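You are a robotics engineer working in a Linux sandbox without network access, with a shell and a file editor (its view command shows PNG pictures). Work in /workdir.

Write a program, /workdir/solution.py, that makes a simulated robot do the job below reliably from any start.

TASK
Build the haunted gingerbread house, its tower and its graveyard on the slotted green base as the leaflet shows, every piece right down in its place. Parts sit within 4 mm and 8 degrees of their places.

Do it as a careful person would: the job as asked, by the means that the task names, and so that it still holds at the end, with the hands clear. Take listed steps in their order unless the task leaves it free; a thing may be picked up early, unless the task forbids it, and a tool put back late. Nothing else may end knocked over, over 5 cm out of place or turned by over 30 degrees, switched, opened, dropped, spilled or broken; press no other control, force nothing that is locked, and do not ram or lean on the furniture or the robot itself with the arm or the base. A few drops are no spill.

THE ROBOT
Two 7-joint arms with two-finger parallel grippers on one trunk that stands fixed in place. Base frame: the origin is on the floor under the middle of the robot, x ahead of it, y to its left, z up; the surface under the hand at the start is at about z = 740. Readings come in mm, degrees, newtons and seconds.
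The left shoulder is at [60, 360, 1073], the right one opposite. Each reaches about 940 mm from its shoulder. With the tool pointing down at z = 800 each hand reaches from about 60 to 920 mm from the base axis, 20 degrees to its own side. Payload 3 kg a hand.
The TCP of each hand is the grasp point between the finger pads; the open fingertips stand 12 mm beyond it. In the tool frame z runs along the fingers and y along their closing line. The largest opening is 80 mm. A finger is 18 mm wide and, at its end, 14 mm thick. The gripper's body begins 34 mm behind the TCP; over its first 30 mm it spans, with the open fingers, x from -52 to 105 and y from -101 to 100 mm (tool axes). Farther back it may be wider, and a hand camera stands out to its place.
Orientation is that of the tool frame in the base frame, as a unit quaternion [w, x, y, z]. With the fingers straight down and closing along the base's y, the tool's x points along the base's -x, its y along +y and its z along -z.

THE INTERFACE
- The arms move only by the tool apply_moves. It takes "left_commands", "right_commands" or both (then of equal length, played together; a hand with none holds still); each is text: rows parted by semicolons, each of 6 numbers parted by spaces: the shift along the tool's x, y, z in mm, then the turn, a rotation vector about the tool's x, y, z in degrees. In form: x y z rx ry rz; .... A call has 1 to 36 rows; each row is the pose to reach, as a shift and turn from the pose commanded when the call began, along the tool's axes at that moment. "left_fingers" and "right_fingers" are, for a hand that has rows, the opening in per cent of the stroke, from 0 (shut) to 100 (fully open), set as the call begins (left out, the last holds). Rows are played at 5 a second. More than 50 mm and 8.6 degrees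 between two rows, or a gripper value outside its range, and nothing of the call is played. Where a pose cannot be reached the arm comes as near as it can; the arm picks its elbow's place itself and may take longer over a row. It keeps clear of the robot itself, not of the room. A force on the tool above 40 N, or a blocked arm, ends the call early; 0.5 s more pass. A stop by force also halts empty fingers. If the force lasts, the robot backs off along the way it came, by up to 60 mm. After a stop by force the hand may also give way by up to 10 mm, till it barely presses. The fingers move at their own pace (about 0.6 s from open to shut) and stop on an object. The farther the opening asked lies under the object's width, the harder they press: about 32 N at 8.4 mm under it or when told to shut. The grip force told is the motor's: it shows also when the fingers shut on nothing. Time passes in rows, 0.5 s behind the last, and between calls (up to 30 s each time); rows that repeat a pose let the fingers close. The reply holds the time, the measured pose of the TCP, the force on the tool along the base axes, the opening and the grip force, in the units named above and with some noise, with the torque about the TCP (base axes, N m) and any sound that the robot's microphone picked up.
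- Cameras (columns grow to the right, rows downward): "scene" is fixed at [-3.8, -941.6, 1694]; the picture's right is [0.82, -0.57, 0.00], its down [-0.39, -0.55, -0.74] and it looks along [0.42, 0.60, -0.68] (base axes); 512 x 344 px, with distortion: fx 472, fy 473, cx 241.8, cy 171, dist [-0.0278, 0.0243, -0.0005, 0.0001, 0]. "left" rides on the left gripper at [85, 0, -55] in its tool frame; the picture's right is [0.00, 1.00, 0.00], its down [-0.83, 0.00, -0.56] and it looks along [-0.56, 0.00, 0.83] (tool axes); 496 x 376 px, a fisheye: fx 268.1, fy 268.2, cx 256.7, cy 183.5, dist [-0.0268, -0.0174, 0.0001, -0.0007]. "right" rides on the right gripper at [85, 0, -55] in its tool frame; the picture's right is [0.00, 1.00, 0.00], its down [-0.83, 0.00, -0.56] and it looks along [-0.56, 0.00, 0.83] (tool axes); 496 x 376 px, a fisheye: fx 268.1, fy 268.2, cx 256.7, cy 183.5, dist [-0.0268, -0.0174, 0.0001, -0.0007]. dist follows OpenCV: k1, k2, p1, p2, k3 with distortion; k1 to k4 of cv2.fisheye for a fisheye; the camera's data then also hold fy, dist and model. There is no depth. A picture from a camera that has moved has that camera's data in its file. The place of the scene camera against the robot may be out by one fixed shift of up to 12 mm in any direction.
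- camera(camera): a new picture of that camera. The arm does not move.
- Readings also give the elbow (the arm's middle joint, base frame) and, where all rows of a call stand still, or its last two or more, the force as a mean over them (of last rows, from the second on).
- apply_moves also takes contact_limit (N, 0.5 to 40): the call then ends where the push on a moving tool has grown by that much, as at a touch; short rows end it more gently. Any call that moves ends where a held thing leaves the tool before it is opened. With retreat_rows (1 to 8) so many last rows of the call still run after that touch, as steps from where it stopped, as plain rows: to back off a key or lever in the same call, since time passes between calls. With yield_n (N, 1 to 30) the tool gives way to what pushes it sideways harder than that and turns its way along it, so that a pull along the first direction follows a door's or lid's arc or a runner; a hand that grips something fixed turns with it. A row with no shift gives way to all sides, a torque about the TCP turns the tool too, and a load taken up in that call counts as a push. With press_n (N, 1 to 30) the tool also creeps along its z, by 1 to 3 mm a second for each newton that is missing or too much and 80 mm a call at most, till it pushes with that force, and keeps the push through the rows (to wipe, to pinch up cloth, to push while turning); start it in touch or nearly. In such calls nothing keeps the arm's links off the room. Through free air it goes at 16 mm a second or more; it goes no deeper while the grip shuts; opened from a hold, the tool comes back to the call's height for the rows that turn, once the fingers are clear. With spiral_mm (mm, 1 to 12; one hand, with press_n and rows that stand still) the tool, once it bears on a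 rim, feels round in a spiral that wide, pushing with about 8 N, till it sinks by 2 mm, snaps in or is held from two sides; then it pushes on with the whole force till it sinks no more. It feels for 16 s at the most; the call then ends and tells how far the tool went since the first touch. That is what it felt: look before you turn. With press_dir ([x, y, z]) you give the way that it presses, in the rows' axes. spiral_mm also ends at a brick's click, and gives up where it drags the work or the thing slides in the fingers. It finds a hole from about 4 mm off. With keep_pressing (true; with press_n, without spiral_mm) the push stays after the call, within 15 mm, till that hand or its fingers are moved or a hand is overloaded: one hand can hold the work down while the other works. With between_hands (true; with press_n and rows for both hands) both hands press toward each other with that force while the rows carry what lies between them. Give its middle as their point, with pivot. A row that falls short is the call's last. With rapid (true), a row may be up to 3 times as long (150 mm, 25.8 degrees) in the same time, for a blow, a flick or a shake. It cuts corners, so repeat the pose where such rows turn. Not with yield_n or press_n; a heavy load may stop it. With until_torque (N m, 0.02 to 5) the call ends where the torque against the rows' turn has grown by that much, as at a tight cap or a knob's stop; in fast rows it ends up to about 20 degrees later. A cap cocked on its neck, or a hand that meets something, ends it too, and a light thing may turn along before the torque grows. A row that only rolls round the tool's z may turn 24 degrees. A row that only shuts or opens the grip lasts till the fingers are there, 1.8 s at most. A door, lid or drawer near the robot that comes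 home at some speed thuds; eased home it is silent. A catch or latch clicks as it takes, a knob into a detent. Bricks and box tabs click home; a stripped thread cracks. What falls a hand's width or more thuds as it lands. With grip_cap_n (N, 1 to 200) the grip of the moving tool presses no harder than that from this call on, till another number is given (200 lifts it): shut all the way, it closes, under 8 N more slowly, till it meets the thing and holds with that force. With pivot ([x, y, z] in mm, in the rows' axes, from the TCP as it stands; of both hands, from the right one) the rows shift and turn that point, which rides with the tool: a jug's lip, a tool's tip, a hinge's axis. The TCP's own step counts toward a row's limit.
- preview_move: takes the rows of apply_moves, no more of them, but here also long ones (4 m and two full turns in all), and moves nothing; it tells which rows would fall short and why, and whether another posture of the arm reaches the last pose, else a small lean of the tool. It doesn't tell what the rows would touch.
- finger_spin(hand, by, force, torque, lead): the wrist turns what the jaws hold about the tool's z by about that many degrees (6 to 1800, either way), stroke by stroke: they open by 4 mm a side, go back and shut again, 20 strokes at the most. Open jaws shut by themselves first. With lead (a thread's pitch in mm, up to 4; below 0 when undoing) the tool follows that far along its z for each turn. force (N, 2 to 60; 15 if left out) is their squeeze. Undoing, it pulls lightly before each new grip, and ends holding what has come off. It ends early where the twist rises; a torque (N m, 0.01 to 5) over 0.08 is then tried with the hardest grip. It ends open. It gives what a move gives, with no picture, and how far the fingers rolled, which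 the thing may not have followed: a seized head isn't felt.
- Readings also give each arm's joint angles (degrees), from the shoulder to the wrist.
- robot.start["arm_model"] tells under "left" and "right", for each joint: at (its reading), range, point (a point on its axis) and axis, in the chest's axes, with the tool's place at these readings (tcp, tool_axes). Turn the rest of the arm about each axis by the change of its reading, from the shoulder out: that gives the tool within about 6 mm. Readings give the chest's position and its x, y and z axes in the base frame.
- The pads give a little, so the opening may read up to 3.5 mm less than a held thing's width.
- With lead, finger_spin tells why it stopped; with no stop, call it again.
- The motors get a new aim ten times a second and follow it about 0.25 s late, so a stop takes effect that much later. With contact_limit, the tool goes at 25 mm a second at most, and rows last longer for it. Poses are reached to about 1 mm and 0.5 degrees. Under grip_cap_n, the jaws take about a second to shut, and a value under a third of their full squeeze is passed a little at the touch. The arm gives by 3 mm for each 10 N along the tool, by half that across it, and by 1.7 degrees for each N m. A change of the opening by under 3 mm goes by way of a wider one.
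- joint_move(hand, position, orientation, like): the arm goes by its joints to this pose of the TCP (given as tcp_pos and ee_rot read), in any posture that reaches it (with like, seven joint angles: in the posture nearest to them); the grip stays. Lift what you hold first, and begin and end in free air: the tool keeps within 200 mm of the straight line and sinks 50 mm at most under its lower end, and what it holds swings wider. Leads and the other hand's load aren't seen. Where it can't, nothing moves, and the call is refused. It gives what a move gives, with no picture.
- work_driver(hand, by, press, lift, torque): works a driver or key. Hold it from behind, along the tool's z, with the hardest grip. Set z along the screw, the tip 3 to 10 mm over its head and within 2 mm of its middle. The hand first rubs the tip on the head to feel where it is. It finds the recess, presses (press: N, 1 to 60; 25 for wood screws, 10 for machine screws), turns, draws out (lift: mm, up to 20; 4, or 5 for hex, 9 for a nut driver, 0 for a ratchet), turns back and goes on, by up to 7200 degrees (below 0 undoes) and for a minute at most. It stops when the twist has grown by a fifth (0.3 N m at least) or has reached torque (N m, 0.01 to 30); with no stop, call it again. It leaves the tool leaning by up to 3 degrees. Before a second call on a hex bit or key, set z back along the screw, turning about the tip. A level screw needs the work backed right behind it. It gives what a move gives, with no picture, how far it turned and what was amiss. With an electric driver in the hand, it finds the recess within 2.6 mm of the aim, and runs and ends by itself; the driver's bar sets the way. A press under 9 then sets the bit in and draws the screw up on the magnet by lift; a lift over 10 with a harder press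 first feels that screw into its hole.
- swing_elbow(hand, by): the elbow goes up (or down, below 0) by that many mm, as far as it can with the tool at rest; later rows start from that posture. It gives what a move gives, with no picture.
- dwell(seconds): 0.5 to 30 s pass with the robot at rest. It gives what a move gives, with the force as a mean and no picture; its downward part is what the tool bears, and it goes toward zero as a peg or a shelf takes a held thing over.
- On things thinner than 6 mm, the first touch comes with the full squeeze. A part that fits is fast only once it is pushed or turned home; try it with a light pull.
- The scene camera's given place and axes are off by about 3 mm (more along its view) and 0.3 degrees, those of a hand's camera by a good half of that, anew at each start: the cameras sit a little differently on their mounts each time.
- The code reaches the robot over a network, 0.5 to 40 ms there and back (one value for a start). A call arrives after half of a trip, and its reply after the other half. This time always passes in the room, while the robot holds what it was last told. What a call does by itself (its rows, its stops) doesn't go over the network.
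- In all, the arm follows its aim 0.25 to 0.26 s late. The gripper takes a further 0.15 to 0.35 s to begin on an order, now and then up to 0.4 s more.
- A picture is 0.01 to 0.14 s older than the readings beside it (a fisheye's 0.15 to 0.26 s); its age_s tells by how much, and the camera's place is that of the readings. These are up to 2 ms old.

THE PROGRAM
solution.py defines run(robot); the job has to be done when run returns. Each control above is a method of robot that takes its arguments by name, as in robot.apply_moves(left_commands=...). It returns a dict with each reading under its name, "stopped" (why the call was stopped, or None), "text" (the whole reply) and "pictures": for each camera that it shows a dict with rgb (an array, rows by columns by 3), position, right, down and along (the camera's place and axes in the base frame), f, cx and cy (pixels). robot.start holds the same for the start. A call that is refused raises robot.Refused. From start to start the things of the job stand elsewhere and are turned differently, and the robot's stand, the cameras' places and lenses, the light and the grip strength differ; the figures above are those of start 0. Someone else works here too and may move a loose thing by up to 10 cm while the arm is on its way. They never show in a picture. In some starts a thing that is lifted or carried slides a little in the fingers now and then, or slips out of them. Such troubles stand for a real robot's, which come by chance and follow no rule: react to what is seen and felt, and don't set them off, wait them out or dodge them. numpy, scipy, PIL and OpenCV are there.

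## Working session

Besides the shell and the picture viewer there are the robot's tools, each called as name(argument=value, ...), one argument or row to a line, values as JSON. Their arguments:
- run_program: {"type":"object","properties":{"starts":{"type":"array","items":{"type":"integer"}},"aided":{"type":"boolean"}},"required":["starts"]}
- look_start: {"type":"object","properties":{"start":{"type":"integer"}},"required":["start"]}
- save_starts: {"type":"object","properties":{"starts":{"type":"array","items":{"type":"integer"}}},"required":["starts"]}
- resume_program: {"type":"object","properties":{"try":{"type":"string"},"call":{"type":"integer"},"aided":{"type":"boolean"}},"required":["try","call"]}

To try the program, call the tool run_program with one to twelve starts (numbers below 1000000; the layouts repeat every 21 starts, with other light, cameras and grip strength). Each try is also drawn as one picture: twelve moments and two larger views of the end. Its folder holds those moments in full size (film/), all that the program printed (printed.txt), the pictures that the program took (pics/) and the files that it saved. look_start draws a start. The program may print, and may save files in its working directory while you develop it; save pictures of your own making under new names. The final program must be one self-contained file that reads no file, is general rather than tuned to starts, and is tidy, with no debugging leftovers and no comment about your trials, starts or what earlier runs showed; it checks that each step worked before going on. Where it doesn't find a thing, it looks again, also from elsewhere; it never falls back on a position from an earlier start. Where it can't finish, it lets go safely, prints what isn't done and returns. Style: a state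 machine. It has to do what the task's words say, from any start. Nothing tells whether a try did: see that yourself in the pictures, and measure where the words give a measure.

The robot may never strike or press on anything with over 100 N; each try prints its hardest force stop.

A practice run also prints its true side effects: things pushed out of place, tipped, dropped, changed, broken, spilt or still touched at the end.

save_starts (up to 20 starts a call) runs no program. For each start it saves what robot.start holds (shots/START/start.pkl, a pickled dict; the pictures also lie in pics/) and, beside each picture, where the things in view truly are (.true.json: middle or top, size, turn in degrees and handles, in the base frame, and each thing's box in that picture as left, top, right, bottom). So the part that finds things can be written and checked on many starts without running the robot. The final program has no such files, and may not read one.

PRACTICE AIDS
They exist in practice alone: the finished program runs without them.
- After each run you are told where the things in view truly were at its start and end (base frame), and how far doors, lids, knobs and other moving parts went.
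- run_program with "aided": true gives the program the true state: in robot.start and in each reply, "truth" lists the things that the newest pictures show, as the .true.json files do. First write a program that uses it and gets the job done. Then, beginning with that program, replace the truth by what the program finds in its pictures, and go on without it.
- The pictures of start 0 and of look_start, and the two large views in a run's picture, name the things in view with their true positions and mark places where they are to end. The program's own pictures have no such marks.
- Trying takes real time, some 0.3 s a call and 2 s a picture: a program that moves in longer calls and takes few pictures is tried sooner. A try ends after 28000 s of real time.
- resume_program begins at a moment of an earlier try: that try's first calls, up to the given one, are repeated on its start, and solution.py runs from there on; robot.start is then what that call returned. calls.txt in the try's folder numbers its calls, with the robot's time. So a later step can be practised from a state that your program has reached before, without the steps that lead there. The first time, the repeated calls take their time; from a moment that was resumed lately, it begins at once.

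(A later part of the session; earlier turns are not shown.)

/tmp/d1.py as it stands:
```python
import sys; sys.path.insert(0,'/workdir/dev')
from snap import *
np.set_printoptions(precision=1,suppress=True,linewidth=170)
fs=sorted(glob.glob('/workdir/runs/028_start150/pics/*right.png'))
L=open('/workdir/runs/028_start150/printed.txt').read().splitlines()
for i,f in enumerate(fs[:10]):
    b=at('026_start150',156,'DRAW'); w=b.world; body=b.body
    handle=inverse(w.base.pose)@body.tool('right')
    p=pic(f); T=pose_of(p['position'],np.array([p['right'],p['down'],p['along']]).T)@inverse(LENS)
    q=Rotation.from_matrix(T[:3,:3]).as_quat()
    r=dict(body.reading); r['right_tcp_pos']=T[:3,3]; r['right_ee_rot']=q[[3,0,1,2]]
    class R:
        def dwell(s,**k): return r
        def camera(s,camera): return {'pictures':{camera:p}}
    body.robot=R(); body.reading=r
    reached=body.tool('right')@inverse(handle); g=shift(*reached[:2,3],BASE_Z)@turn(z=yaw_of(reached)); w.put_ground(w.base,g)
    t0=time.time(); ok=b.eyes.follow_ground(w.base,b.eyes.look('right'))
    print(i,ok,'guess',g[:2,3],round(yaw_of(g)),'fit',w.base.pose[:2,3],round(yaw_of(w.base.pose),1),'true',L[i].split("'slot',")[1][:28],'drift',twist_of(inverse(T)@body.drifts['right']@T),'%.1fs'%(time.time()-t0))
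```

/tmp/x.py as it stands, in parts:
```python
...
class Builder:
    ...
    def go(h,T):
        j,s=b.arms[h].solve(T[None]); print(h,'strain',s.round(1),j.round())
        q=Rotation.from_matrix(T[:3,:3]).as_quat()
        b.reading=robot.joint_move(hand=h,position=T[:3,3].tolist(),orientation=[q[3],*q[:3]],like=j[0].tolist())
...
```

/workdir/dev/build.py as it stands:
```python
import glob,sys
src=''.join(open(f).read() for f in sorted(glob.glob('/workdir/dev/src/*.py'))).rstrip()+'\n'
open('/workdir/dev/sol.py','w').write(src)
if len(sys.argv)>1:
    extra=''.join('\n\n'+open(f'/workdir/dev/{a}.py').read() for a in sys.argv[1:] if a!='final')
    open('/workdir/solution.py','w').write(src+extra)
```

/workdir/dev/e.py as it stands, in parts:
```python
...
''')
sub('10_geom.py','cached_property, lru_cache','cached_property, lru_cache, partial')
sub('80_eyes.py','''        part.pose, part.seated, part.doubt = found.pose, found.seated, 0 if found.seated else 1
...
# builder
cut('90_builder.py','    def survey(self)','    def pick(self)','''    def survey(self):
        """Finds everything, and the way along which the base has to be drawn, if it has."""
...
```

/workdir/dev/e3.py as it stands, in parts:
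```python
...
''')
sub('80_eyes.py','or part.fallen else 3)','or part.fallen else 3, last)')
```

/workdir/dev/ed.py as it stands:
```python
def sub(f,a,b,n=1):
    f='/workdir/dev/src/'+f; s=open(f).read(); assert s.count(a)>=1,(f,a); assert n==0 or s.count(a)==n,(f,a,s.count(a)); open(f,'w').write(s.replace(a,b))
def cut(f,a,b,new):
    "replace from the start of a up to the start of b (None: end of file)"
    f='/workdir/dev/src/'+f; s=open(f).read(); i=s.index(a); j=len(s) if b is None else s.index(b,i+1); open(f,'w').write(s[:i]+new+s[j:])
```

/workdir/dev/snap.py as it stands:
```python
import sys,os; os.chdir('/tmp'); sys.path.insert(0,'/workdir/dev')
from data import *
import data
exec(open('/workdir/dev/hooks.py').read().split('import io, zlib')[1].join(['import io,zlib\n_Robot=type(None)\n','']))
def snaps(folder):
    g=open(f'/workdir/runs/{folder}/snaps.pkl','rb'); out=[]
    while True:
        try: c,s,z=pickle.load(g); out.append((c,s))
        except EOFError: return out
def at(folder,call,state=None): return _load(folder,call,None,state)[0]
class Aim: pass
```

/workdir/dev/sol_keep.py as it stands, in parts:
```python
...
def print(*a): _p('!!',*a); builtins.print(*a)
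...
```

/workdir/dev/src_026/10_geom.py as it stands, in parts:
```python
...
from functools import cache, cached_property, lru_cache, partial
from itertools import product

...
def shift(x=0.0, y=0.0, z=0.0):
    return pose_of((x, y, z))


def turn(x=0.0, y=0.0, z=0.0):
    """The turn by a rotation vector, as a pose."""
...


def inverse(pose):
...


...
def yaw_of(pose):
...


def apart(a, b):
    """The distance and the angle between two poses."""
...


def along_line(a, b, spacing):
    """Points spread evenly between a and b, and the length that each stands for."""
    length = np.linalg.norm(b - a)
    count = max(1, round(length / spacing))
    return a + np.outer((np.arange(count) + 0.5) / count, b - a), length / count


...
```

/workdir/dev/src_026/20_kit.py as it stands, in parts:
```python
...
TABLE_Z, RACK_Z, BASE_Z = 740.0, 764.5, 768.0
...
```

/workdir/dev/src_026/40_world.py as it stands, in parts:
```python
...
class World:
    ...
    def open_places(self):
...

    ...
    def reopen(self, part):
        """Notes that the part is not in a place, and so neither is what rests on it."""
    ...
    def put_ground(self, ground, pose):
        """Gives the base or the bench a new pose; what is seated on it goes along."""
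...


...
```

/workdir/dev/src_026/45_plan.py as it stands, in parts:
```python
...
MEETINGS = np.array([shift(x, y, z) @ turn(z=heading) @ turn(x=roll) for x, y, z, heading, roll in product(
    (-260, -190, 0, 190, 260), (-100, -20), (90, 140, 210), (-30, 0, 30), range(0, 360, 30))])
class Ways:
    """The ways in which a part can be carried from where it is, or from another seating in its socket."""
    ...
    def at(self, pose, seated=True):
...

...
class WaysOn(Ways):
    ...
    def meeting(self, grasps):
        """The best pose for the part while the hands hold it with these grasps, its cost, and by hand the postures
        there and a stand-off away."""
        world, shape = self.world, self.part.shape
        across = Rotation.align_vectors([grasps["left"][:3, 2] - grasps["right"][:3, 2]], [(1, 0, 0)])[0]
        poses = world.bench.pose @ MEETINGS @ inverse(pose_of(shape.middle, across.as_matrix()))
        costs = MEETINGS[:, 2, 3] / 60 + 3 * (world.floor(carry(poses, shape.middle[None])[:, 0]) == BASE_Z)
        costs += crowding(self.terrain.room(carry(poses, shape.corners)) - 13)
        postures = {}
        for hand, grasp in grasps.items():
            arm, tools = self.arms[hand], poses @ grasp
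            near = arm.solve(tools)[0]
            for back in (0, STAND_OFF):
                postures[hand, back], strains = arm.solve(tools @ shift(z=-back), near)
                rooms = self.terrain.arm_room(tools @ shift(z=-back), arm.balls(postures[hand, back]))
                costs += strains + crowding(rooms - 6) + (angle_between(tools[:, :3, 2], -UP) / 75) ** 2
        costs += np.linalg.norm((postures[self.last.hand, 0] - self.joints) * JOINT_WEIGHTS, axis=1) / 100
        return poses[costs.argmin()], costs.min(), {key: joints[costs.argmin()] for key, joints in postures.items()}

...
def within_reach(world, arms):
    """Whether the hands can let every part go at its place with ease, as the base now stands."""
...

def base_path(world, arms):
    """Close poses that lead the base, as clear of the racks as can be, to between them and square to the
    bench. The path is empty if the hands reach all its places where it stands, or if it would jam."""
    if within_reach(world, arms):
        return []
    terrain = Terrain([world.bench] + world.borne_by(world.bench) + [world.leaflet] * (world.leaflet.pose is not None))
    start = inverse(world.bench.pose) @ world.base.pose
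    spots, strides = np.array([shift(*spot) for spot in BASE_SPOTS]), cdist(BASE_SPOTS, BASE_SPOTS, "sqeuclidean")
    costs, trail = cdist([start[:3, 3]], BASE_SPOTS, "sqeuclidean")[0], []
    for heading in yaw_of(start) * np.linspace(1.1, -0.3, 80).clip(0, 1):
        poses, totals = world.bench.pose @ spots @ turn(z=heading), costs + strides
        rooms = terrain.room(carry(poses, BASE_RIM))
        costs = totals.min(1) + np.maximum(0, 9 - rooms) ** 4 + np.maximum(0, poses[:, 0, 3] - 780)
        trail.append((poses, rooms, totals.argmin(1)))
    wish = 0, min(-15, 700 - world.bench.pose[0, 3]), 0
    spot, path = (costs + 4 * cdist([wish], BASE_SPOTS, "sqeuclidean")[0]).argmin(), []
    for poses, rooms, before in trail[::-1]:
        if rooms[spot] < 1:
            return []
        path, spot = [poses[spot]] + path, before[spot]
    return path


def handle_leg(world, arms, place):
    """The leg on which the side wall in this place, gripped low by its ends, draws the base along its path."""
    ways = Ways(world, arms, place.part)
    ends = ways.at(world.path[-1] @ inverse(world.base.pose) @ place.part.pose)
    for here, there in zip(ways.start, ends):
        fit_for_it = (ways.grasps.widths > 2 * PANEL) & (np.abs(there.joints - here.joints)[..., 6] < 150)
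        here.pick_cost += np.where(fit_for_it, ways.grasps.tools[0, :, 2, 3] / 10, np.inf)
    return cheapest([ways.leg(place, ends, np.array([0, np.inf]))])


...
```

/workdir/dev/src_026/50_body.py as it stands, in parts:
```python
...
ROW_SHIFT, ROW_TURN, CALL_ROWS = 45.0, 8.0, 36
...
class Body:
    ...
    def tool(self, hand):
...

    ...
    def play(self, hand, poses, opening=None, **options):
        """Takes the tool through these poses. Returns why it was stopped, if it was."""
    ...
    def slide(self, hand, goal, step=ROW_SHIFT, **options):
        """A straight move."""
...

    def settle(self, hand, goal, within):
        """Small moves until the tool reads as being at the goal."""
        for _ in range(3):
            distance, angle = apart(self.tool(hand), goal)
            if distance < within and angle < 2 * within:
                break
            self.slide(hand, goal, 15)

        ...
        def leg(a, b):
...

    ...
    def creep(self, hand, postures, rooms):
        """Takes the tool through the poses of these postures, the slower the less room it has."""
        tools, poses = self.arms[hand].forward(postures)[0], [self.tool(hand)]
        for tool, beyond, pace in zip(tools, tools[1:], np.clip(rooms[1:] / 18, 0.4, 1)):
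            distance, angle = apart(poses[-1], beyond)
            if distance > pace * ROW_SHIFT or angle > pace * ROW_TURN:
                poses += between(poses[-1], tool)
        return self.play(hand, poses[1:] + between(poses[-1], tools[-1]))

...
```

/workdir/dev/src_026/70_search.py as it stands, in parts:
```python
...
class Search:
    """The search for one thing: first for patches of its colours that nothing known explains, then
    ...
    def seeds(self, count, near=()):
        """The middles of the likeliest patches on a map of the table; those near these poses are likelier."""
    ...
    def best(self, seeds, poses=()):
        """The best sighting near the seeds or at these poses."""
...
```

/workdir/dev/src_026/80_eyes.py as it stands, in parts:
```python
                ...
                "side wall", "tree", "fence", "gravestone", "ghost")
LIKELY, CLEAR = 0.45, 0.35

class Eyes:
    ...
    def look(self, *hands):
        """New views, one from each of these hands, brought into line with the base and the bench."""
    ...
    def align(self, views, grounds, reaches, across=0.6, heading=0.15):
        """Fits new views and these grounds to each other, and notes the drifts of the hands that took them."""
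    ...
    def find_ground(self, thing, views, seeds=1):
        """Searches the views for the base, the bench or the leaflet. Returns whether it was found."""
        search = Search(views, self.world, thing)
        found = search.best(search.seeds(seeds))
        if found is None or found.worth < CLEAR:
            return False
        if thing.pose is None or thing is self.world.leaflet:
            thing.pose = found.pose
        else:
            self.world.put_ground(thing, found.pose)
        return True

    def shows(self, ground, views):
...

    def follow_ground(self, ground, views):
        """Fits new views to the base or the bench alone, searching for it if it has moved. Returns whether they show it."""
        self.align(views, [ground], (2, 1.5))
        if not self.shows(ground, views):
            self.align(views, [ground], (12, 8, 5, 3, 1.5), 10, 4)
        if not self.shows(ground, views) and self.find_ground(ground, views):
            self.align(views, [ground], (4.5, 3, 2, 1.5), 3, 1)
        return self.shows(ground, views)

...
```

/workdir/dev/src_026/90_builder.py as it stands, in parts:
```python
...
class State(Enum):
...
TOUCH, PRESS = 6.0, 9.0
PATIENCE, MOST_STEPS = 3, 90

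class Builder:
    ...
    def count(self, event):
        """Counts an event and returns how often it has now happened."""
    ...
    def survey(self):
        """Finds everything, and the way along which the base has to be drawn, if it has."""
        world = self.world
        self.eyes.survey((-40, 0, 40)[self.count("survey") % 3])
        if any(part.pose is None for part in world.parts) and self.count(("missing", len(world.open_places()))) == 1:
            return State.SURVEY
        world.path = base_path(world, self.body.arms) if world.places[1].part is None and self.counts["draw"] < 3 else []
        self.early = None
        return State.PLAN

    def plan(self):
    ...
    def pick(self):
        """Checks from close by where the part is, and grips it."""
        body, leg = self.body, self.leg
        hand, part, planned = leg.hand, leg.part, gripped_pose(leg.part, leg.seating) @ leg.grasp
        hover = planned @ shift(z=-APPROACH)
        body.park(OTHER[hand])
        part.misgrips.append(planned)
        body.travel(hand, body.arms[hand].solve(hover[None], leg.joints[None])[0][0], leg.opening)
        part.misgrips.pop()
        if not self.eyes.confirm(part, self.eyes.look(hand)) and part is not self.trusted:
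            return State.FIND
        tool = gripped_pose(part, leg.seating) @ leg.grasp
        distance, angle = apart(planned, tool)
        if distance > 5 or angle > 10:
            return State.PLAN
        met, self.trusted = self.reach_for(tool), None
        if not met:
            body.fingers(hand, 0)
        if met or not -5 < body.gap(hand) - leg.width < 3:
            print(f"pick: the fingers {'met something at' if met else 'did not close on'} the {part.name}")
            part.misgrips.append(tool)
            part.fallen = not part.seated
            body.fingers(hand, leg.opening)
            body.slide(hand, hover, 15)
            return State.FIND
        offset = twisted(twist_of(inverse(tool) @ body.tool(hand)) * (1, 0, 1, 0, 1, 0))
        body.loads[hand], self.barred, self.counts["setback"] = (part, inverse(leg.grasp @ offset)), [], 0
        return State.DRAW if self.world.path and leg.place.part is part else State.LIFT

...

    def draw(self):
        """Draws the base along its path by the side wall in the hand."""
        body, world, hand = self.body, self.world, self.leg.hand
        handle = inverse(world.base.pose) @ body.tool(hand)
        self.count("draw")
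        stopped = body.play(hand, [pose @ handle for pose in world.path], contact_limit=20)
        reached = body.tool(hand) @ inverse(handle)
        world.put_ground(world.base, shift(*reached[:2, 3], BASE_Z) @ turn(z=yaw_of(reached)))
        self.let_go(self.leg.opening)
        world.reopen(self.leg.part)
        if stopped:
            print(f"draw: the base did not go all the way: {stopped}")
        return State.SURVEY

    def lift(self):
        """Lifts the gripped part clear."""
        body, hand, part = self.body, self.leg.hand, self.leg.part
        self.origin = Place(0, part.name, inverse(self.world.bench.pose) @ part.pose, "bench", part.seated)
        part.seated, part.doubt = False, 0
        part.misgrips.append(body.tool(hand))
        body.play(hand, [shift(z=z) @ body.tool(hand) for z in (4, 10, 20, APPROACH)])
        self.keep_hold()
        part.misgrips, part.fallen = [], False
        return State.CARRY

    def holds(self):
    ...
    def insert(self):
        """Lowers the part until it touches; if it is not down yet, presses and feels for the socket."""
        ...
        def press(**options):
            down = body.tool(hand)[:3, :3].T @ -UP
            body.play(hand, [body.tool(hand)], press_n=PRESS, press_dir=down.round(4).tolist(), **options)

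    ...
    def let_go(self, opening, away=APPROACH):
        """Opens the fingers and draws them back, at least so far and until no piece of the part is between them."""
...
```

```bash
cd /workdir/dev; cat src/60_view.py
```

```text
# ----------------------------------------------------------------------------------------------
# Pictures
# ----------------------------------------------------------------------------------------------

# Each colour in a balanced picture, as (red less green, blue less green, log of brightness):
# its middle, the way in which shade spreads it, and its width across that way.
PALETTE = {
    PALE: ((0.17, -0.16, 0.10), (-0.02, 0.00, 0.20), 0.030),
    BLUE: ((-0.10, 0.05, 0.02), (-0.01, 0.01, 0.10), 0.019),
    WOOD: ((0.43, -0.35, 0.01), (-0.03, 0.00, 0.10), 0.030),
    GREEN: ((-0.09, -0.37, -0.24), (0.01, 0.02, 0.10), 0.035),
    BISCUIT: ((0.76, -0.46, -0.56), (-0.18, 0.08, 0.30), 0.090),
    PURPLE: ((0.51, 0.40, -0.34), (-0.01, -0.08, 0.13), 0.081),
    ORANGE: ((0.95, -0.62, -0.25), (-0.05, 0.05, 0.25), 0.090),
    BRICK: ((0.77, -0.19, -0.96), (-0.20, 0.02, 0.28), 0.146),
    STONE: ((0.33, -0.26, -0.19), (-0.06, 0.03, 0.24), 0.073),
    LIQUORICE: ((0.49, -0.22, -1.15), (-0.17, 0.04, 0.44), 0.103),
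    YELLOW: ((0.42, -0.95, -0.30), (0.00, 0.05, 0.30), 0.080),
    BLACK: ((0.08, -0.08, -1.60), (0.00, 0.00, 0.40), 0.100),
}
# The same in full light, and in shade, where things take on some of the colour of what is around them.
SHADES = [
    (BISCUIT, (0.68, -0.45, -0.05), (-0.04, 0.02, 0.20), 0.040),
    (PALE, (0.16, -0.15, -0.65), (-0.02, 0.00, 0.30), 0.035),
    (BLUE, (-0.05, 0.00, -0.65), (-0.06, 0.04, 0.28), 0.030),
    (WOOD, (0.50, -0.38, -0.45), (-0.08, 0.05, 0.25), 0.030),
    (WOOD, (0.42, -0.35, -0.95), (0.03, -0.01, 0.30), 0.060),
    (GREEN, (-0.08, -0.40, -0.85), (0.02, 0.07, 0.40), 0.080),
    (BISCUIT, (0.80, -0.53, -1.15), (0.15, -0.02, 0.20), 0.085),
    (PURPLE, (0.58, 0.26, -0.95), (-0.04, 0.10, 0.35), 0.120),
    (ORANGE, (1.08, -0.60, -0.65), (-0.03, 0.02, 0.20), 0.070),
    (BRICK, (1.15, -0.26, -1.15), (-0.12, 0.03, 0.20), 0.080),
    (STONE, (0.29, -0.22, -0.75), (-0.03, 0.03, 0.25), 0.040),
    (STONE, (0.39, -0.26, -0.70), (-0.02, 0.00, 0.15), 0.035),
    (STONE, (0.19, -0.31, -1.00), (-0.02, 0.03, 0.28), 0.065),
    (LIQUORICE, (0.47, -0.21, -1.20), (-0.10, 0.00, 0.22), 0.055),
    (LIQUORICE, (0.62, -0.20, -1.50), (-0.05, 0.00, 0.20), 0.070),
]
# How far a pixel that looks like one colour (column) still speaks for another (row).
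KINSHIP = np.eye(len(PALETTE) + 1, len(PALETTE), dtype=np.float32)
KINSHIP[PALE, STONE] = KINSHIP[STONE, PALE] = KINSHIP[BISCUIT, YELLOW] = 1.0
KINSHIP[BISCUIT, [ORANGE, BRICK]] = KINSHIP[[ORANGE, BRICK], BISCUIT] = KINSHIP[LIQUORICE, [BRICK, BLACK]] = 0.6
# The logs of red and of blue over green for the table, the mat, the racks and the base.
BACKDROP = np.array([(0.16, -0.18), (-0.10, 0.05), (0.37, -0.45), (-0.08, -0.40)])


@lru_cache(maxsize=32)
def gripper_shape(gap):
    """The fingers at this gap and the hand's body, for telling what they hide."""
    low, high = gripper_boxes(gap)
    return Shape([block(*zip(a, b), PALE, 100) for a, b in zip(low - 1, high + 1)][:2 * len(FINGER) + 4])


def colour_features(rgb):
    level = rgb.mean(-1) + 8
    return np.stack([(rgb[..., 0] - rgb[..., 1]) / level, (rgb[..., 2] - rgb[..., 1]) / level, np.log(level)], -1)


def sample(image, pixels):
    """The image's values at these places (any array of column and row)."""
    flat = pixels.reshape(-1, 2).astype(np.float32)
    flat = np.pad(flat, ((0, -len(flat) % 256 + 256), (0, 0))).reshape(-1, 256, 2)
    values = cv2.remap(image, flat, None, cv2.INTER_LINEAR, borderMode=cv2.BORDER_REPLICATE)
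    return values.reshape(-1, *image.shape[2:])[:pixels.size // 2].reshape(pixels.shape[:-1] + image.shape[2:])


class Camera:
    """What has been learnt of a hand's camera: its true pose in the one given, and its colour cast."""

    def __init__(self):
        self.mount, self.tints = np.eye(4), np.zeros((200, 200), np.float32)

    def learn_tints(self, rgb):
        logs = np.log(rgb[:250:3, ::3][rgb[:250:3, ::3, 1] > 50] + 4)
        self.tints += np.histogram2d(logs[:, 0] - logs[:, 1], logs[:, 2] - logs[:, 1], 200, [(-1.005, 0.995)] * 2)[0]

    def gains(self):
        """The gains of red, green and blue that bring the backdrop to its usual colours."""
        density = cv2.GaussianBlur(self.tints, (0, 0), 2.5) ** 0.25
        match = sum(density[x - 25:x + 26, y - 25:y + 26] for x, y in np.rint(100 + 100 * BACKDROP).astype(int))
        red, blue = (np.array(np.unravel_index(match.argmax(), match.shape)) - 25) / 100
        return np.exp([-red, 0, -blue]).astype(np.float32)


class View:
    """A hand camera's picture, with the grippers (shape and pose) as they stood. Its drift is the twist
    by which the arm's true place differs from the one that was read."""

    def __init__(self, picture, camera, grippers):
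        self.camera, self.grippers, self.drift = camera, grippers, np.eye(4)
        axes = Rotation.from_matrix(np.array([picture["right"], picture["down"], picture["along"]]).T)
        self.given = pose_of(picture["position"], axes.as_matrix())
        self.focal, self.centre = np.array([picture["f"], picture["fy"]]), np.array([picture["cx"], picture["cy"]])
        self.bend = np.r_[np.array(picture["dist"])[::-1], 1.0]
        self.rgb = cv2.GaussianBlur(np.asarray(picture["rgb"], np.float32), (0, 0), 0.6)
        camera.learn_tints(self.rgb)

    @property
    def pose(self):
        return self.given @ self.drift @ self.camera.mount

    @property
    def eye(self):
        return self.pose[:3, 3]

    def features(self):
        features = colour_features(self.rgb * self.camera.gains())
        near = [np.linalg.norm(features[..., :2] - PALETTE[colour][0][:2], axis=-1) < 0.08 for colour in (BLUE, GREEN)]
        levels = np.concatenate([features[..., 2][mask] - PALETTE[colour][0][2] for mask, colour in zip(near, (BLUE, GREEN))])
        features[..., 2] -= np.median(levels) if len(levels) > 2000 else np.percentile(features[..., 2], 75)
        return features

    @cached_property
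    def percentages(self):
        """For each colour, a picture of how likely each pixel is to show it. Black means a small dark spot,
        icing a thin bright line, and yellow a hue that is yellower than biscuit."""
        features, odds = self.features(), np.zeros((len(PALETTE), *self.rgb.shape[:2]), np.float32)
        for colour, middle, streak, width in [(colour, *lit) for colour, lit in PALETTE.items()] + SHADES:
            whiten = np.linalg.inv(np.linalg.cholesky(np.outer(streak, streak) + np.diag([width, width, 0.12]) ** 2))
            off = cv2.transform(features, np.column_stack([whiten, -whiten @ middle]))
            odds[colour] += np.linalg.det(whiten) / (1 + np.einsum("ijk,ijk->ij", off, off) / 7) ** 5
        chances = np.tensordot(KINSHIP, odds, 1) / (odds.sum(0) + 0.3)
        dip = cv2.morphologyEx(np.log(self.rgb[..., 0] + 8), cv2.MORPH_BLACKHAT, np.ones((11, 11)))
        ridge = cv2.dilate(cv2.morphologyEx(np.log(self.rgb[..., 2] + 8), cv2.MORPH_TOPHAT, np.ones((9, 9))), np.ones((3, 3)))
        redness, blueness = features[..., 0], features[..., 1]
        chances[BLACK], chances[ICING] = dip / (dip + 0.2), np.clip(ridge / 0.5 - 0.2, 0, 1)
        chances[YELLOW] = np.clip((-blueness / np.maximum(redness - blueness, 0.9) - 0.4) / 0.2, 0, 1)
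        return np.rint(100 * chances).astype(np.uint8)

    def chances(self, colour):
        return self.percentages[colour] * np.float32(0.01)

    @cached_property
    def relief(self):
        """How much each pixel's brightness stands out from that of the pale ones around it, from 0 to 1."""
        level = np.clip(100 * self.features()[..., 2] + 170, 0, 255)
        size = round(55 * self.focal[0] / np.clip(self.eye[2] - TABLE_Z, 110, 400)) | 1
        neutral = 255 * (np.indices(level.shape).sum(0) % 2)
        excess = level - cv2.medianBlur(np.where(self.chances(PALE) > 0.6, level, neutral).astype(np.uint8), size) - 0.5
        return cv2.morphologyEx(np.clip(np.maximum(excess, -0.5 * excess) / 7 - 0.4, 0, 1), cv2.MORPH_CLOSE, np.ones((5, 5)))

    def chance(self, colours, pixels):
        """How likely each place in the picture (the first axis goes with the colours) shows its colour."""
        found = np.zeros(pixels.shape[:-1], np.float32)
        for colour in np.unique(colours):
            found[colours == colour] = 0.01 * sample(self.percentages[colour], pixels[colours == colour])
        return found

    def pixels(self, points):
        pose = self.pose
        x, y, z = pose[:3, :3].T @ (points - pose[:3, 3]).reshape(-1, 3).T
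        off_axis = np.sqrt(x * x + y * y) + 1e-9
        angle = np.minimum(np.arctan2(off_axis, z), 1.4)
        bent = angle * np.polyval(self.bend, angle * angle) / off_axis
        pixels = [x * bent * self.focal[0] + self.centre[0], y * bent * self.focal[1] + self.centre[1]]
        return np.stack(pixels, 1).reshape(*points.shape[:-1], 2)

    def scale(self, points):
        """Pixels to a millimetre at these points."""
        return self.focal[0] / np.linalg.norm(points - self.eye, axis=-1)

    def rays(self, pixels):
        flat = (pixels - self.centre) / self.focal
        angle = bent = np.maximum(np.linalg.norm(flat, axis=-1, keepdims=True), 1e-9)
        for _ in range(5):
            angle = np.minimum(bent / np.polyval(self.bend, angle ** 2), 1.4)
        return np.concatenate([flat / bent * np.sin(angle), np.cos(angle)], -1) @ self.pose[:3, :3].T

    def bare(self, screens):
        """A picture that is one where the view shows none of these screens (shape and pose)."""
        height, width = self.rgb.shape[:2]
        pixels = np.stack(np.meshgrid(np.arange(1.5, width, 4), np.arange(1.5, height, 4)), -1)
        free = in_sight(self.eye, self.eye + 3000 * self.rays(pixels.reshape(-1, 2)), screens).reshape(pixels.shape[:2])
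        return cv2.erode(cv2.resize(free.astype(np.float32), (width, height)), np.ones((3, 3)))

    @cached_property
    def field(self):
        """A picture that is one where the view is good and shows no gripper."""
        inside = np.zeros(self.rgb.shape[:2], np.float32)
        cv2.circle(inside, np.rint(self.centre).astype(int), round(0.92 * self.focal[0]), 1, -1)
        return np.pad((inside * self.bare(self.grippers))[2:-2, 2:-2], 2)

    def sees(self, points, things):
        """Which points lie in the picture, with no gripper and none of these things before them."""
        pixels = self.pixels(points)
        seen = ((pixels > 3) & (pixels < np.array(self.rgb.shape[1::-1]) - 4)).all(1)
        seen &= np.linalg.norm((pixels - self.centre) / self.focal, axis=1) < 0.92
        seen[seen] = in_sight(self.eye, points[seen], self.grippers + screens_of(things))
        return seen


def screens_of(things):
    return [(thing.shape, thing.pose) for thing in things]


def in_sight(eye, points, screens):
    """Which points the eye sees past these screens (shape and pose)."""
    seen = np.ones(len(points), bool)
    if len(points):
        rays, reach = unit(points - eye), np.linalg.norm(points - eye, axis=1)
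        for shape, pose in screens:
            way = carry(pose, shape.middle) - eye
            if ((rays @ way) ** 2).max() > way @ way - shape.radius ** 2:
                seen &= shape.entry(pose, eye, rays) > reach - 1.5
    return seen


# ----------------------------------------------------------------------------------------------
# Fitting the models to the pictures
# ----------------------------------------------------------------------------------------------

MOUNT_SPREAD, DRIFT_SPREAD = (2, 2, 2.5, 0.2, 0.2, 0.2), (1.2, 1.2, 1.2, 0.15, 0.15, 0.15)


def twisted(twist):
    return shift(*twist[:3]) @ turn(*twist[3:])


def twist_of(pose):
    return np.r_[pose[:3, 3], rotation_vector(pose[:3, :3])]


@dataclass
class Guess:
    """A pose for a thing. It may differ from the first one by a twist (mm and degrees, in the frame
    given) of about this spread."""
    thing: Thing
    first: np.ndarray
    frame: np.ndarray
    spread: tuple
    twist: np.ndarray = field(default_factory=lambda: np.zeros(6))

    @property
    def pose(self):
        return self.frame @ twisted(self.twist) @ inverse(self.frame) @ self.first


def level_guess(thing, pose, across=20.0, up=0.01, tilt=0.001, heading=30.0):
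    return Guess(thing, pose, shift(*carry(pose, thing.shape.middle)), (across, across, up, tilt, tilt, heading))


@dataclass
class Matches:
    """Edge points of a model, each with the picture's edge nearby: how far outward that lies (pixels),
    how clear it is (0 to 1), how a move of the point shows across the edge, the point's length, and
    the chance that its colour goes on beyond it."""
    at: np.ndarray
    offset: np.ndarray
    clarity: np.ndarray
    slope: np.ndarray
    length: np.ndarray
    beyond: np.ndarray


def visible_outline(view, shape, pose, others):
    """The outline's points that the view sees, their pixels, and the outward ways in the picture."""
    edges = shape.outline(pose, view.eye)
    margin = edges["inward"] * (1.5 / view.scale(edges["at"]))[:, None]
    edges = edges[view.sees(np.concatenate([edges["at"] + margin, edges["at"] - margin]), others).reshape(2, -1).all(0)]
    pixels, ahead, inside = view.pixels(edges["at"] + np.array([0 * edges["along"], edges["along"], edges["inward"]]))
    outward = unit((ahead - pixels)[:, ::-1] * (1, -1))
    return edges, pixels, -outward * np.sign(dot(outward, inside - pixels))[:, None]


def match_edges(view, shape, pose, others, reach):
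    """Searches across the model's outline, up to reach (mm), for the picture's edges."""
    edges, pixels, outward = visible_outline(view, shape, pose, others)
    scale, rows = view.scale(edges["at"]), np.arange(len(edges))
    reach = np.clip(reach * scale, 1.6, 16)
    steps = np.arange(-4 - 2 * np.ceil(reach.max(initial=0)), 5 + 2 * np.ceil(reach.max(initial=0))) / 2
    line = pixels[:, None] + steps[:, None] * outward[:, None]
    rgb = sum(sample(view.rgb, line + side * (outward[:, ::-1] * (1, -1))[:, None]) for side in (-1, 0, 1)) / 3
    piped, blue = (edges["colour"] == ICING)[:, None], rgb[..., 2]
    ridge = 1.5 * np.maximum(0, blue[:, 3:-3] - np.maximum(blue[:, :-6], blue[:, 6:]))
    strength = np.where(piped, ridge, np.linalg.norm(rgb[:, 4:-2] - rgb[:, 2:-4], axis=2))
    before, peak, after = strength[:, :-2], strength[:, 1:-1], strength[:, 2:]
    contrast, chance = peak / (rgb[:, 4:-4].mean(2) + 30), view.chance(edges["colour"], line)
    icing = view.chance(np.full(len(edges), ICING), line[:, 8:]) * (edges["colour"] == BISCUIT)[:, None]
    inside, outside = np.maximum(chance[:, :-8], chance[:, 2:-6]), np.maximum(chance[:, 8:], icing) * ~piped
    clarity = contrast / (contrast + 0.06) * (0.3 + 0.7 * inside) * (1 - 0.6 * outside) * ((peak >= before) & (peak > after))
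    away = np.abs(steps[4:-4]) / reach[:, None]
    best = (clarity * np.where(away <= 1, 1 - 0.4 * away ** 2, 0)).argmax(1)
    before, peak, after = before[rows, best], peak[rows, best], after[rows, best]
    offset = steps[4:-4][best] + 0.25 * (after - before) / np.maximum(2 * peak - before - after, 1e-6)
    slope = np.stack([dot(view.pixels(edges["at"] + 0.1 * axis) - pixels, outward) / 0.1 for axis in np.eye(3)], 1)
    clarity = clarity[rows, best] * (away[rows, best] <= 1)
    beyond = chance[:, -1] * ~np.isin(edges["colour"], (PALE, STONE, ICING))
    return Matches(edges["at"], np.where(clarity > 0, offset, 0), clarity, slope, edges["length"] * scale, beyond)


def twist_rates(frame, matches):
    """How the matched points move across their edges, for each part of a twist in this frame."""
    slope, arm = matches.slope @ frame[:3, :3], (matches.at - frame[:3, 3]) @ frame[:3, :3]
    return np.hstack([slope, np.radians(np.cross(arm, slope))])


def fit(views, guesses, things, reaches, drifting=False, cameras=()):
    """Moves the guesses until the models' outlines lie on the pictures' edges, and with them the views'
    drifts, if asked, and the mounts of the cameras named. The things may hide the outlines."""
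    if not views:
        return
    drifters = list(views) if drifting else []
    unknowns = [*guesses, *drifters, *cameras]
    spreads = [guess.spread for guess in guesses] + [DRIFT_SPREAD] * len(drifters) + [MOUNT_SPREAD] * len(cameras)
    prior = np.concatenate(spreads) ** -2.0
    for reach in reaches:
        rates, offsets, weights, limits = [], [], [], []
        for view, guess in product(views, guesses):
            found = match_edges(view, guess.thing.shape, guess.pose, [t for t in things if t is not guess.thing], reach)
            own, seeing = twist_rates(guess.frame @ shift(*guess.twist[:3]), found), -twist_rates(view.pose, found)
            rates.append(np.hstack([own * (unknown is guess) + seeing * (unknown is view or unknown is view.camera)
                                    for unknown in unknowns]))
            scale = view.scale(found.at)
            offsets.append(found.offset)
            weights.append(found.clarity ** 2 * found.length / 6 / (0.3 ** 2 + (0.25 * scale) ** 2))
            limits.append(np.maximum(0.5, 0.3 * reach * scale))
        rates, offsets, weights, limits = map(np.concatenate, (rates, offsets, weights, limits))
        twists = np.concatenate([guess.twist for guess in guesses] + [twist_of(view.drift) for view in drifters]
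                                + [twist_of(camera.mount) for camera in cameras])
        step = np.zeros(len(prior))
        for slack in (3, 1.7, 1, 1):
            trust = weights / (1 + ((offsets - rates @ step) / (slack * limits)) ** 2) ** 2
            stiffness = rates.T @ (rates * trust[:, None]) + np.diag(prior)
            step = np.linalg.solve(stiffness, rates.T @ (trust * offsets) - prior * twists)
        twists = iter((twists + step).reshape(-1, 6))
        for guess in guesses:
            guess.twist = next(twists)
        for view in drifters:
            view.drift = twisted(next(twists))
        for camera in cameras:
            camera.mount = twisted(next(twists))


def facing_spots(view, shape, pose):
    """The spots on the shape's faces that are turned to the view: places, colours, areas in pixels."""
    at, normals = carry(pose, shape.spots["at"]), shape.spots["normal"] @ pose[:3, :3].T
    facing = dot(unit(view.eye - at), normals)
    keep = facing > 0.15
    return at[keep], shape.spots["colour"][keep], (shape.spots["area"] * facing * view.scale(at) ** 2)[keep]


@dataclass
class Verdict:
    """How well pictures bear out a pose: the shares of the outline that lie on clear edges and of the
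    faces that have their colour, the share of the surroundings that have it too, and the length
    of outline seen (pixels)."""
    edges: float
    inside: float
    around: float
    seen: float


def judge(views, shape, pose, others):
    sums = np.zeros(4)
    for view in views:
        found = match_edges(view, shape, pose, others, 1.5)
        at, colours, areas = facing_spots(view, shape, pose)
        areas = areas * view.sees(at, others)
        close = 1 / (1 + (found.offset / np.maximum(0.8, 0.7 * view.scale(found.at))) ** 4)
        sums += (found.length @ (np.minimum(1, found.clarity / 0.45) * close),
                 found.length.sum() * (areas @ view.chance(colours, view.pixels(at))) / max(areas.sum(), 1e-6),
                 found.length @ found.beyond, found.length.sum())
    return Verdict(*(sums[:3] / max(sums[3], 1e-6)), sums[3])


def mark_shares(views, kind, poses, others):
    """For each of these poses of the same form, how well their colours show at the marks that the
    views would see, and how much of the marks they would see at all."""
    at, normals = carry(poses, kind.marks["at"]), kind.marks["normal"] @ np.swapaxes(poses[..., :3, :3], -1, -2)
    shown, seen = np.zeros((2, len(poses)))
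    for view in views:
        weights = np.clip(3 * dot(unit(view.eye - at), normals) - 0.5, 0, 1) * view.scale(at)
        weights *= view.sees(at.reshape(-1, 3), others).reshape(weights.shape)
        shown += dot(weights, view.chance(kind.marks["colour"], view.pixels(at).swapaxes(0, 1)).T - 0.25)
        seen += weights.sum(1)
    return shown, seen
```

```bash
cd /workdir/dev; cat > /tmp/e1.py <<'EOF'
import sys; sys.path.insert(0,'/workdir/dev')
from ed import *
sub('10_geom.py','from itertools import product','from itertools import product, takewhile')
sub('45_plan.py','''def base_path(world, arms):
    """Close poses that lead the base, as clear of the racks as can be, to between them and square to the
    bench. The path is empty if the hands reach all its places where it stands, or if it would jam."""
    if within_reach(world, arms):
        return []
''','''def base_path(world):
    """Close poses that lead the base, as clear of the racks as can be, to between them and square to the
    bench. The path is empty if the base is there already, or if it would jam."""
''')
sub('45_plan.py','''        path, spot = [poses[spot]] + path, before[spot]
    return path
''','''        path, spot = [poses[spot]] + path, before[spot]
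    return [] if is_near(world.base.pose, path[-1], 12, 4) else path


def next_stroke(world):
    """The first stretch of the base's path, short enough for the wall that draws it to stay in its slot."""
    return list(takewhile(lambda pose: is_near(world.base.pose, pose, 70, 15), world.path)) or world.path[:1]
''')
sub('45_plan.py','''draws the base along its path."""
    ways = Ways(world, arms, place.part)
    ends = ways.at(world.path[-1] @''','''draws the base by one stroke."""
    ways = Ways(world, arms, place.part)
    ends = ways.at(next_stroke(world)[-1] @''')
sub('45_plan.py','ways.grasps.tools[0, :, 2, 3] / 10','ways.grasps.tools[0, :, 2, 3] / 5')
sub('45_plan.py','costs = MEETINGS[:, 2, 3] / 60 + 3 *','costs = (MEETINGS[:, 2, 3] - MEETINGS[:, 1, 3]) / 60 + 3 *')
sub('10_geom.py','''def along_line(''','''def is_near(a, b, distance, angle):
    return all(np.less(apart(a, b), (distance, angle)))


def along_line(''')
sub('50_body.py','''            distance, angle = apart(self.tool(hand), goal)
            if distance < within and angle < 2 * within:
                break
''','''            if is_near(self.tool(hand), goal, within, 2 * within):
                break
''')
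sub('50_body.py','''            distance, angle = apart(poses[-1], beyond)
            if distance > pace * ROW_SHIFT or angle > pace * ROW_TURN:
''','''            if not is_near(poses[-1], beyond, pace * ROW_SHIFT, pace * ROW_TURN):
''')
sub('90_builder.py','''        distance, angle = apart(planned, tool)
        if distance > 5 or angle > 10:
''','''        if not is_near(planned, tool, 5, 10):
''')
sub('90_builder.py','''        world.path = base_path(world, self.body.arms) if world.places[1].part is None and self.counts["draw"] < 3 else []
        self.early = None
        return State.PLAN
''','''        if world.places[1].part is None and (world.path or not within_reach(world, self.body.arms)):
            self.find_path()
        self.early = None
        return State.PLAN

    def find_path(self):
        self.world.path = base_path(self.world) if self.counts["stroke"] < MOST_STROKES else []
''')
sub('90_builder.py','PATIENCE, MOST_STEPS = 3, 90','PATIENCE, MOST_STROKES, MOST_STEPS = 3, 25, 90')
cut('90_builder.py','    def draw(self):','    def lift(self):','''    def draw(self):
        """Draws the base one stroke along its path by the side wall in the hand. The base may lag behind the
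        hand, so the wall is brought back over its slot, as the camera shows that, before it is let go."""
        body, world, hand, part = self.body, self.world, self.leg.hand, self.leg.part
        handle, over_slot = inverse(world.base.pose) @ body.tool(hand), self.leg.place.pose
        self.counts[len(world.open_places())] = 0
        self.count("stroke")
        stopped = body.play(hand, [pose @ handle for pose in next_stroke(world)], contact_limit=20)
        reached = body.tool(hand) @ inverse(handle)
        world.put_ground(world.base, shift(*reached[:2, 3], BASE_Z) @ turn(z=yaw_of(reached)))
        views = self.eyes.look(hand)
        seen = self.eyes.find_ground(world.base, views) and self.eyes.follow_ground(world.base, views)
        if seen:
            body.slide(hand, shift(*(world.base.pose @ over_slot - part.pose)[:2, 3]) @ body.tool(hand), 5, contact_limit=TOUCH)
        self.let_go(self.leg.opening)
        world.reopen(part)
        self.early = None
        if stopped:
            print(f"draw: the base did not go all the way: {stopped}")
        if stopped or not seen:
            return State.SURVEY
        self.find_path()
        return State.CHECK if world.path else State.SURVEY

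''')
sub('90_builder.py','body.play(hand, [body.tool(hand)], press_n','body.play(hand, [body.tool(hand)] * 6, press_n')
sub('80_eyes.py','''        """Searches the views for the base, the bench or the leaflet. Returns whether it was found."""
        search = Search(views, self.world, thing)
        found = search.best(search.seeds(seeds))
''','''        """Searches the views for the base, the bench or the leaflet, all over and around where it was. Returns
        whether it was found."""
        search = Search(views, self.world, thing)
        found = search.best(search.seeds(seeds), [] if thing.pose is None else NUDGES @ thing.pose)
''')
sub('80_eyes.py','''        if not self.shows(ground, views):
            self.align(views, [ground], (12, 8, 5, 3, 1.5), 10, 4)
''','')
sub('80_eyes.py','''LIKELY, CLEAR =''','''NUDGES = np.array([shift(x, y) for x, y in product((0, -14, 14), repeat=2)])
LIKELY, CLEAR =''')
EOF
python /tmp/e1.py; python build.py hooks; sed -i 's/ok=b.eyes.follow_ground(w.base,b.eyes.look(.right.))/vs=b.eyes.look("right"); ok=b.eyes.find_ground(w.base,vs) and b.eyes.follow_ground(w.base,vs)/' /tmp/d1.py; export OMP_NUM_THREADS=1; python /tmp/d1.py
```

```text
0 True guess [777.1 -55.7] 3 fit [788.7 -55.1] 3.4 true  [788.0, -55.0, 760.0], 4.0, drift [-0.5 -0.4  0.9 -0.   0.2  0.1] 0.6s
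1 True guess [758.4 -66.7] 3 fit [770.6 -66. ] 3.7 true  [770.0, -66.0, 760.0], 4.0, drift [-0.5 -0.5  1.1  0.   0.3  0.1] 0.5s
2 True guess [740.1 -76.4] -1 fit [753.  -76.7] -0.4 true  [753.0, -77.0, 760.0], 0.0, drift [-0.6 -0.5  1.   0.   0.2  0.1] 0.5s
3 True guess [731.9 -81.1] -5 fit [746.6 -82.4] -3.6 true  [747.0, -83.0, 760.0], -3.0 drift [-1.  -0.8  0.7 -0.1  0.2  0.3] 0.5s
4 True guess [722.9 -80.5] -10 fit [741.3 -86.8] -6.3 true  [742.0, -85.0, 760.0], -6.0 drift [-0.9  1.6  0.9 -0.   0.1  0. ] 0.5s
5 True guess [713.3 -82.3] -16 fit [734.4 -92. ] -10.3 true  [735.0, -89.0, 760.0], -10. drift [-0.2  2.   0.9  0.   0.1 -0. ] 0.5s
6 True guess [703.8 -81.1] -21 fit [730.7 -95.9] -12.5 true  [731.0, -92.0, 760.0], -12. drift [ 1.   2.5  1.4  0.   0.1 -0. ] 0.5s
7 True guess [694.9 -81.2] -26 fit [716.3 -97.8] -15.2 true  [725.0, -97.0, 760.0], -15. drift [-0.   2.4  1.1  0.1  0.1 -0.2] 0.5s
8 True guess [686.9 -80.4] -31 fit [715.7 -95.1] -15.7 true  [725.0, -97.0, 760.0], -16. drift [-0.5 -0.2  0.7  0.2  0.   0.1] 0.9s
9 True guess [676.3 -79.9] -35 fit [723.1 -99.5] -15.4 true  [725.0, -97.0, 760.0], -16. drift [-0.4  1.9  0.9  0.2  0.1 -0.1] 0.5s
```

```bash
cd /workdir/dev; export OMP_NUM_THREADS=1; sed 's/^fs=/import sol; NUDGES=np.array([shift(x,y) for x,y in product(range(-20,21,10),repeat=2)]); Eyes.find_ground.__globals__["NUDGES"]=NUDGES\nfs=/' /tmp/d1.py > /tmp/d2.py; python /tmp/d2.py; sed 's/ok=b.eyes.find_ground(w.base,vs) and/ok=b.eyes.find_ground(w.base,vs) and b.eyes.find_ground(w.base,vs) and/' /tmp/d1.py > /tmp/d3.py; python /tmp/d3.py
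```

```text
0 True guess [777.1 -55.7] 3 fit [788.7 -55.1] 3.4 true  [788.0, -55.0, 760.0], 4.0, drift [-0.5 -0.4  0.9 -0.   0.2  0.1] 1.1s
1 True guess [758.4 -66.7] 3 fit [770.6 -66. ] 3.7 true  [770.0, -66.0, 760.0], 4.0, drift [-0.5 -0.5  1.1  0.   0.3  0.1] 1.1s
2 True guess [740.1 -76.4] -1 fit [753.  -76.7] -0.4 true  [753.0, -77.0, 760.0], 0.0, drift [-0.6 -0.5  1.   0.   0.2  0.1] 1.0s
3 True guess [731.9 -81.1] -5 fit [746.6 -82.4] -3.6 true  [747.0, -83.0, 760.0], -3.0 drift [-1.  -0.8  0.7 -0.1  0.2  0.3] 1.0s
4 True guess [722.9 -80.5] -10 fit [741.3 -86.8] -6.3 true  [742.0, -85.0, 760.0], -6.0 drift [-0.9  1.6  0.9 -0.   0.1  0. ] 1.0s
5 True guess [713.3 -82.3] -16 fit [734.4 -92. ] -10.3 true  [735.0, -89.0, 760.0], -10. drift [-0.2  2.   0.9  0.   0.1 -0. ] 1.0s
6 True guess [703.8 -81.1] -21 fit [730.7 -95.9] -12.5 true  [731.0, -92.0, 760.0], -12. drift [ 1.1  2.5  1.4  0.   0.1 -0. ] 1.0s
7 True guess [694.9 -81.2] -26 fit [ 724.4 -100.1] -15.5 true  [725.0, -97.0, 760.0], -15. drift [ 0.4  2.3  1.2  0.   0.1 -0. ] 0.9s
8 True guess [686.9 -80.4] -31 fit [716.3 -95.3] -15.8 true  [725.0, -97.0, 760.0], -16. drift [-0.2 -0.2  0.8  0.2  0.   0.1] 1.0s
9 True guess [676.3 -79.9] -35 fit [723.1 -99.5] -15.4 true  [725.0, -97.0, 760.0], -16. drift [-0.4  1.9  0.9  0.2  0.1 -0.1] 1.1s
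0 True guess [777.1 -55.7] 3 fit [788.7 -55.1] 3.4 true  [788.0, -55.0, 760.0], 4.0, drift [-0.5 -0.4  0.9 -0.   0.2  0.1] 1.0s
1 True guess [758.4 -66.7] 3 fit [770.4 -66.1] 3.7 true  [770.0, -66.0, 760.0], 4.0, drift [-0.7 -0.4  1.   0.   0.3  0.1] 1.0s
2 True guess [740.1 -76.4] -1 fit [753.  -76.7] -0.4 true  [753.0, -77.0, 760.0], 0.0, drift [-0.6 -0.5  1.   0.   0.2  0.1] 0.9s
3 True guess [731.9 -81.1] -5 fit [746.6 -82.4] -3.6 true  [747.0, -83.0, 760.0], -3.0 drift [-1.  -0.8  0.7 -0.1  0.2  0.3] 0.9s
4 True guess [722.9 -80.5] -10 fit [741.3 -86.8] -6.3 true  [742.0, -85.0, 760.0], -6.0 drift [-0.9  1.6  0.9 -0.   0.1  0. ] 0.9s
5 True guess [713.3 -82.3] -16 fit [734. -92.] -10.1 true  [735.0, -89.0, 760.0], -10. drift [-0.7  2.1  0.8  0.1  0.1 -0.1] 0.9s
6 True guess [703.8 -81.1] -21 fit [730.3 -95.8] -12.4 true  [731.0, -92.0, 760.0], -12. drift [ 0.6  2.7  1.2  0.1  0.1 -0.1] 0.9s
7 True guess [694.9 -81.2] -26 fit [ 724.4 -100.1] -15.5 true  [725.0, -97.0, 760.0], -15. drift [ 0.4  2.3  1.2  0.   0.1 -0. ] 0.9s
8 True guess [686.9 -80.4] -31 fit [717.6 -95.6] -15.8 true  [725.0, -97.0, 760.0], -16. drift [-0.  -0.3  0.9  0.2  0.1  0.1] 0.9s
9 True guess [676.3 -79.9] -35 fit [723.1 -99.5] -15.4 true  [725.0, -97.0, 760.0], -16. drift [-0.5  1.9  0.9  0.2  0.1 -0.1] 0.9s
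```

```bash
cd /workdir/dev; cat > res.py <<'EOF'
_RESUME=('026_start150',156,'DRAW'); _STOP=lambda b,n,r: b.world.places[1].part is not None
EOF
python build.py hooks res
```

```text
(no output)
```

resume_program(
  try="026_start150",
  call=156,
)

```text
start 150: the program ran to its end; ended at 790 s after 246 calls; force stops 0; side effects: none; picture: runs/029_start150/film.png
truly, at the start (base frame, mm): slotted garden base middle [800.0, -47.0, 760.0], turned 3.0 degrees; door gable middle [790.0, 123.0, 813.0], turned -90.0 degrees; window gable middle [880.0, 123.0, 813.0], turned -90.0 degrees; side wall middle [735.0, 123.0, 789.0], turned -90.0 degrees; side wall middle [790.0, 228.0, 789.0], turned -90.0 degrees; biscuit tree middle [880.0, 228.0, 805.0], turned -90.0 degrees; fence middle [680.0, 123.0, 775.0], turned -90.0 degrees; fence middle [735.0, 228.0, 775.0], turned -90.0 degrees; gravestone middle [668.0, -287.0, 778.0], turned -90.0 degrees; gravestone middle [668.0, -345.0, 778.0], turned -90.0 degrees; gravestone middle [668.0, -403.0, 778.0], turned -90.0 degrees; chocolate roof middle [816.0, -518.0, 783.0], turned 97.0 degrees; chimney middle [769.0, -210.0, 769.0], turned -126.0 degrees; wide tower drum middle [940.0, -236.0, 783.0], turned 133.0 degrees; slim tower drum middle [715.0, -522.0, 756.0], turned -180.0 degrees; spire middle [854.0, -247.0, 781.0], turned 153.0 degrees
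truly, at the end (base frame, mm): slotted garden base middle [699.0, -97.0, 760.0], turned -90.0 degrees; door gable middle [790.0, 123.0, 813.0], turned -90.0 degrees; window gable middle [880.0, 123.0, 813.0], turned -90.0 degrees; side wall middle [728.0, -113.0, 793.0], turned -180.0 degrees; side wall middle [729.0, -29.0, 793.0], turned 0.0 degrees; biscuit tree middle [880.0, 228.0, 805.0], turned -90.0 degrees; fence middle [680.0, 123.0, 775.0], turned -90.0 degrees; fence middle [735.0, 228.0, 775.0], turned -90.0 degrees; gravestone middle [668.0, -287.0, 778.0], turned -90.0 degrees; gravestone middle [668.0, -345.0, 778.0], turned -90.0 degrees; gravestone middle [668.0, -403.0, 778.0], turned -90.0 degrees; chocolate roof middle [816.0, -518.0, 783.0], turned 97.0 degrees; chimney middle [719.0, -427.0, 773.0], turned -90.0 degrees; wide tower drum middle [940.0, -236.0, 783.0], turned 133.0 degrees; slim tower drum middle [715.0, -522.0, 756.0], turned -180.0 degrees; spire middle [854.0, -247.0, 781.0], turned 153.0 degrees
not done: step 2, window gable
not done: step 3, door gable
not done: step 4, roof
not done: step 5, wide drum
not done: step 5, slim drum
not done: step 6, spire
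not done: step 6, chimney
not done: step 7, pumpkin
not done: step 7, ghost
not done: step 7, tree
not done: step 8, gravestone
not done: step 8, gravestone
not done: step 8, gravestone
not done: step 9, fence
not done: step 9, fence
sim 790 s, real 641 s, cpu 158 s, mem 440 MB
```

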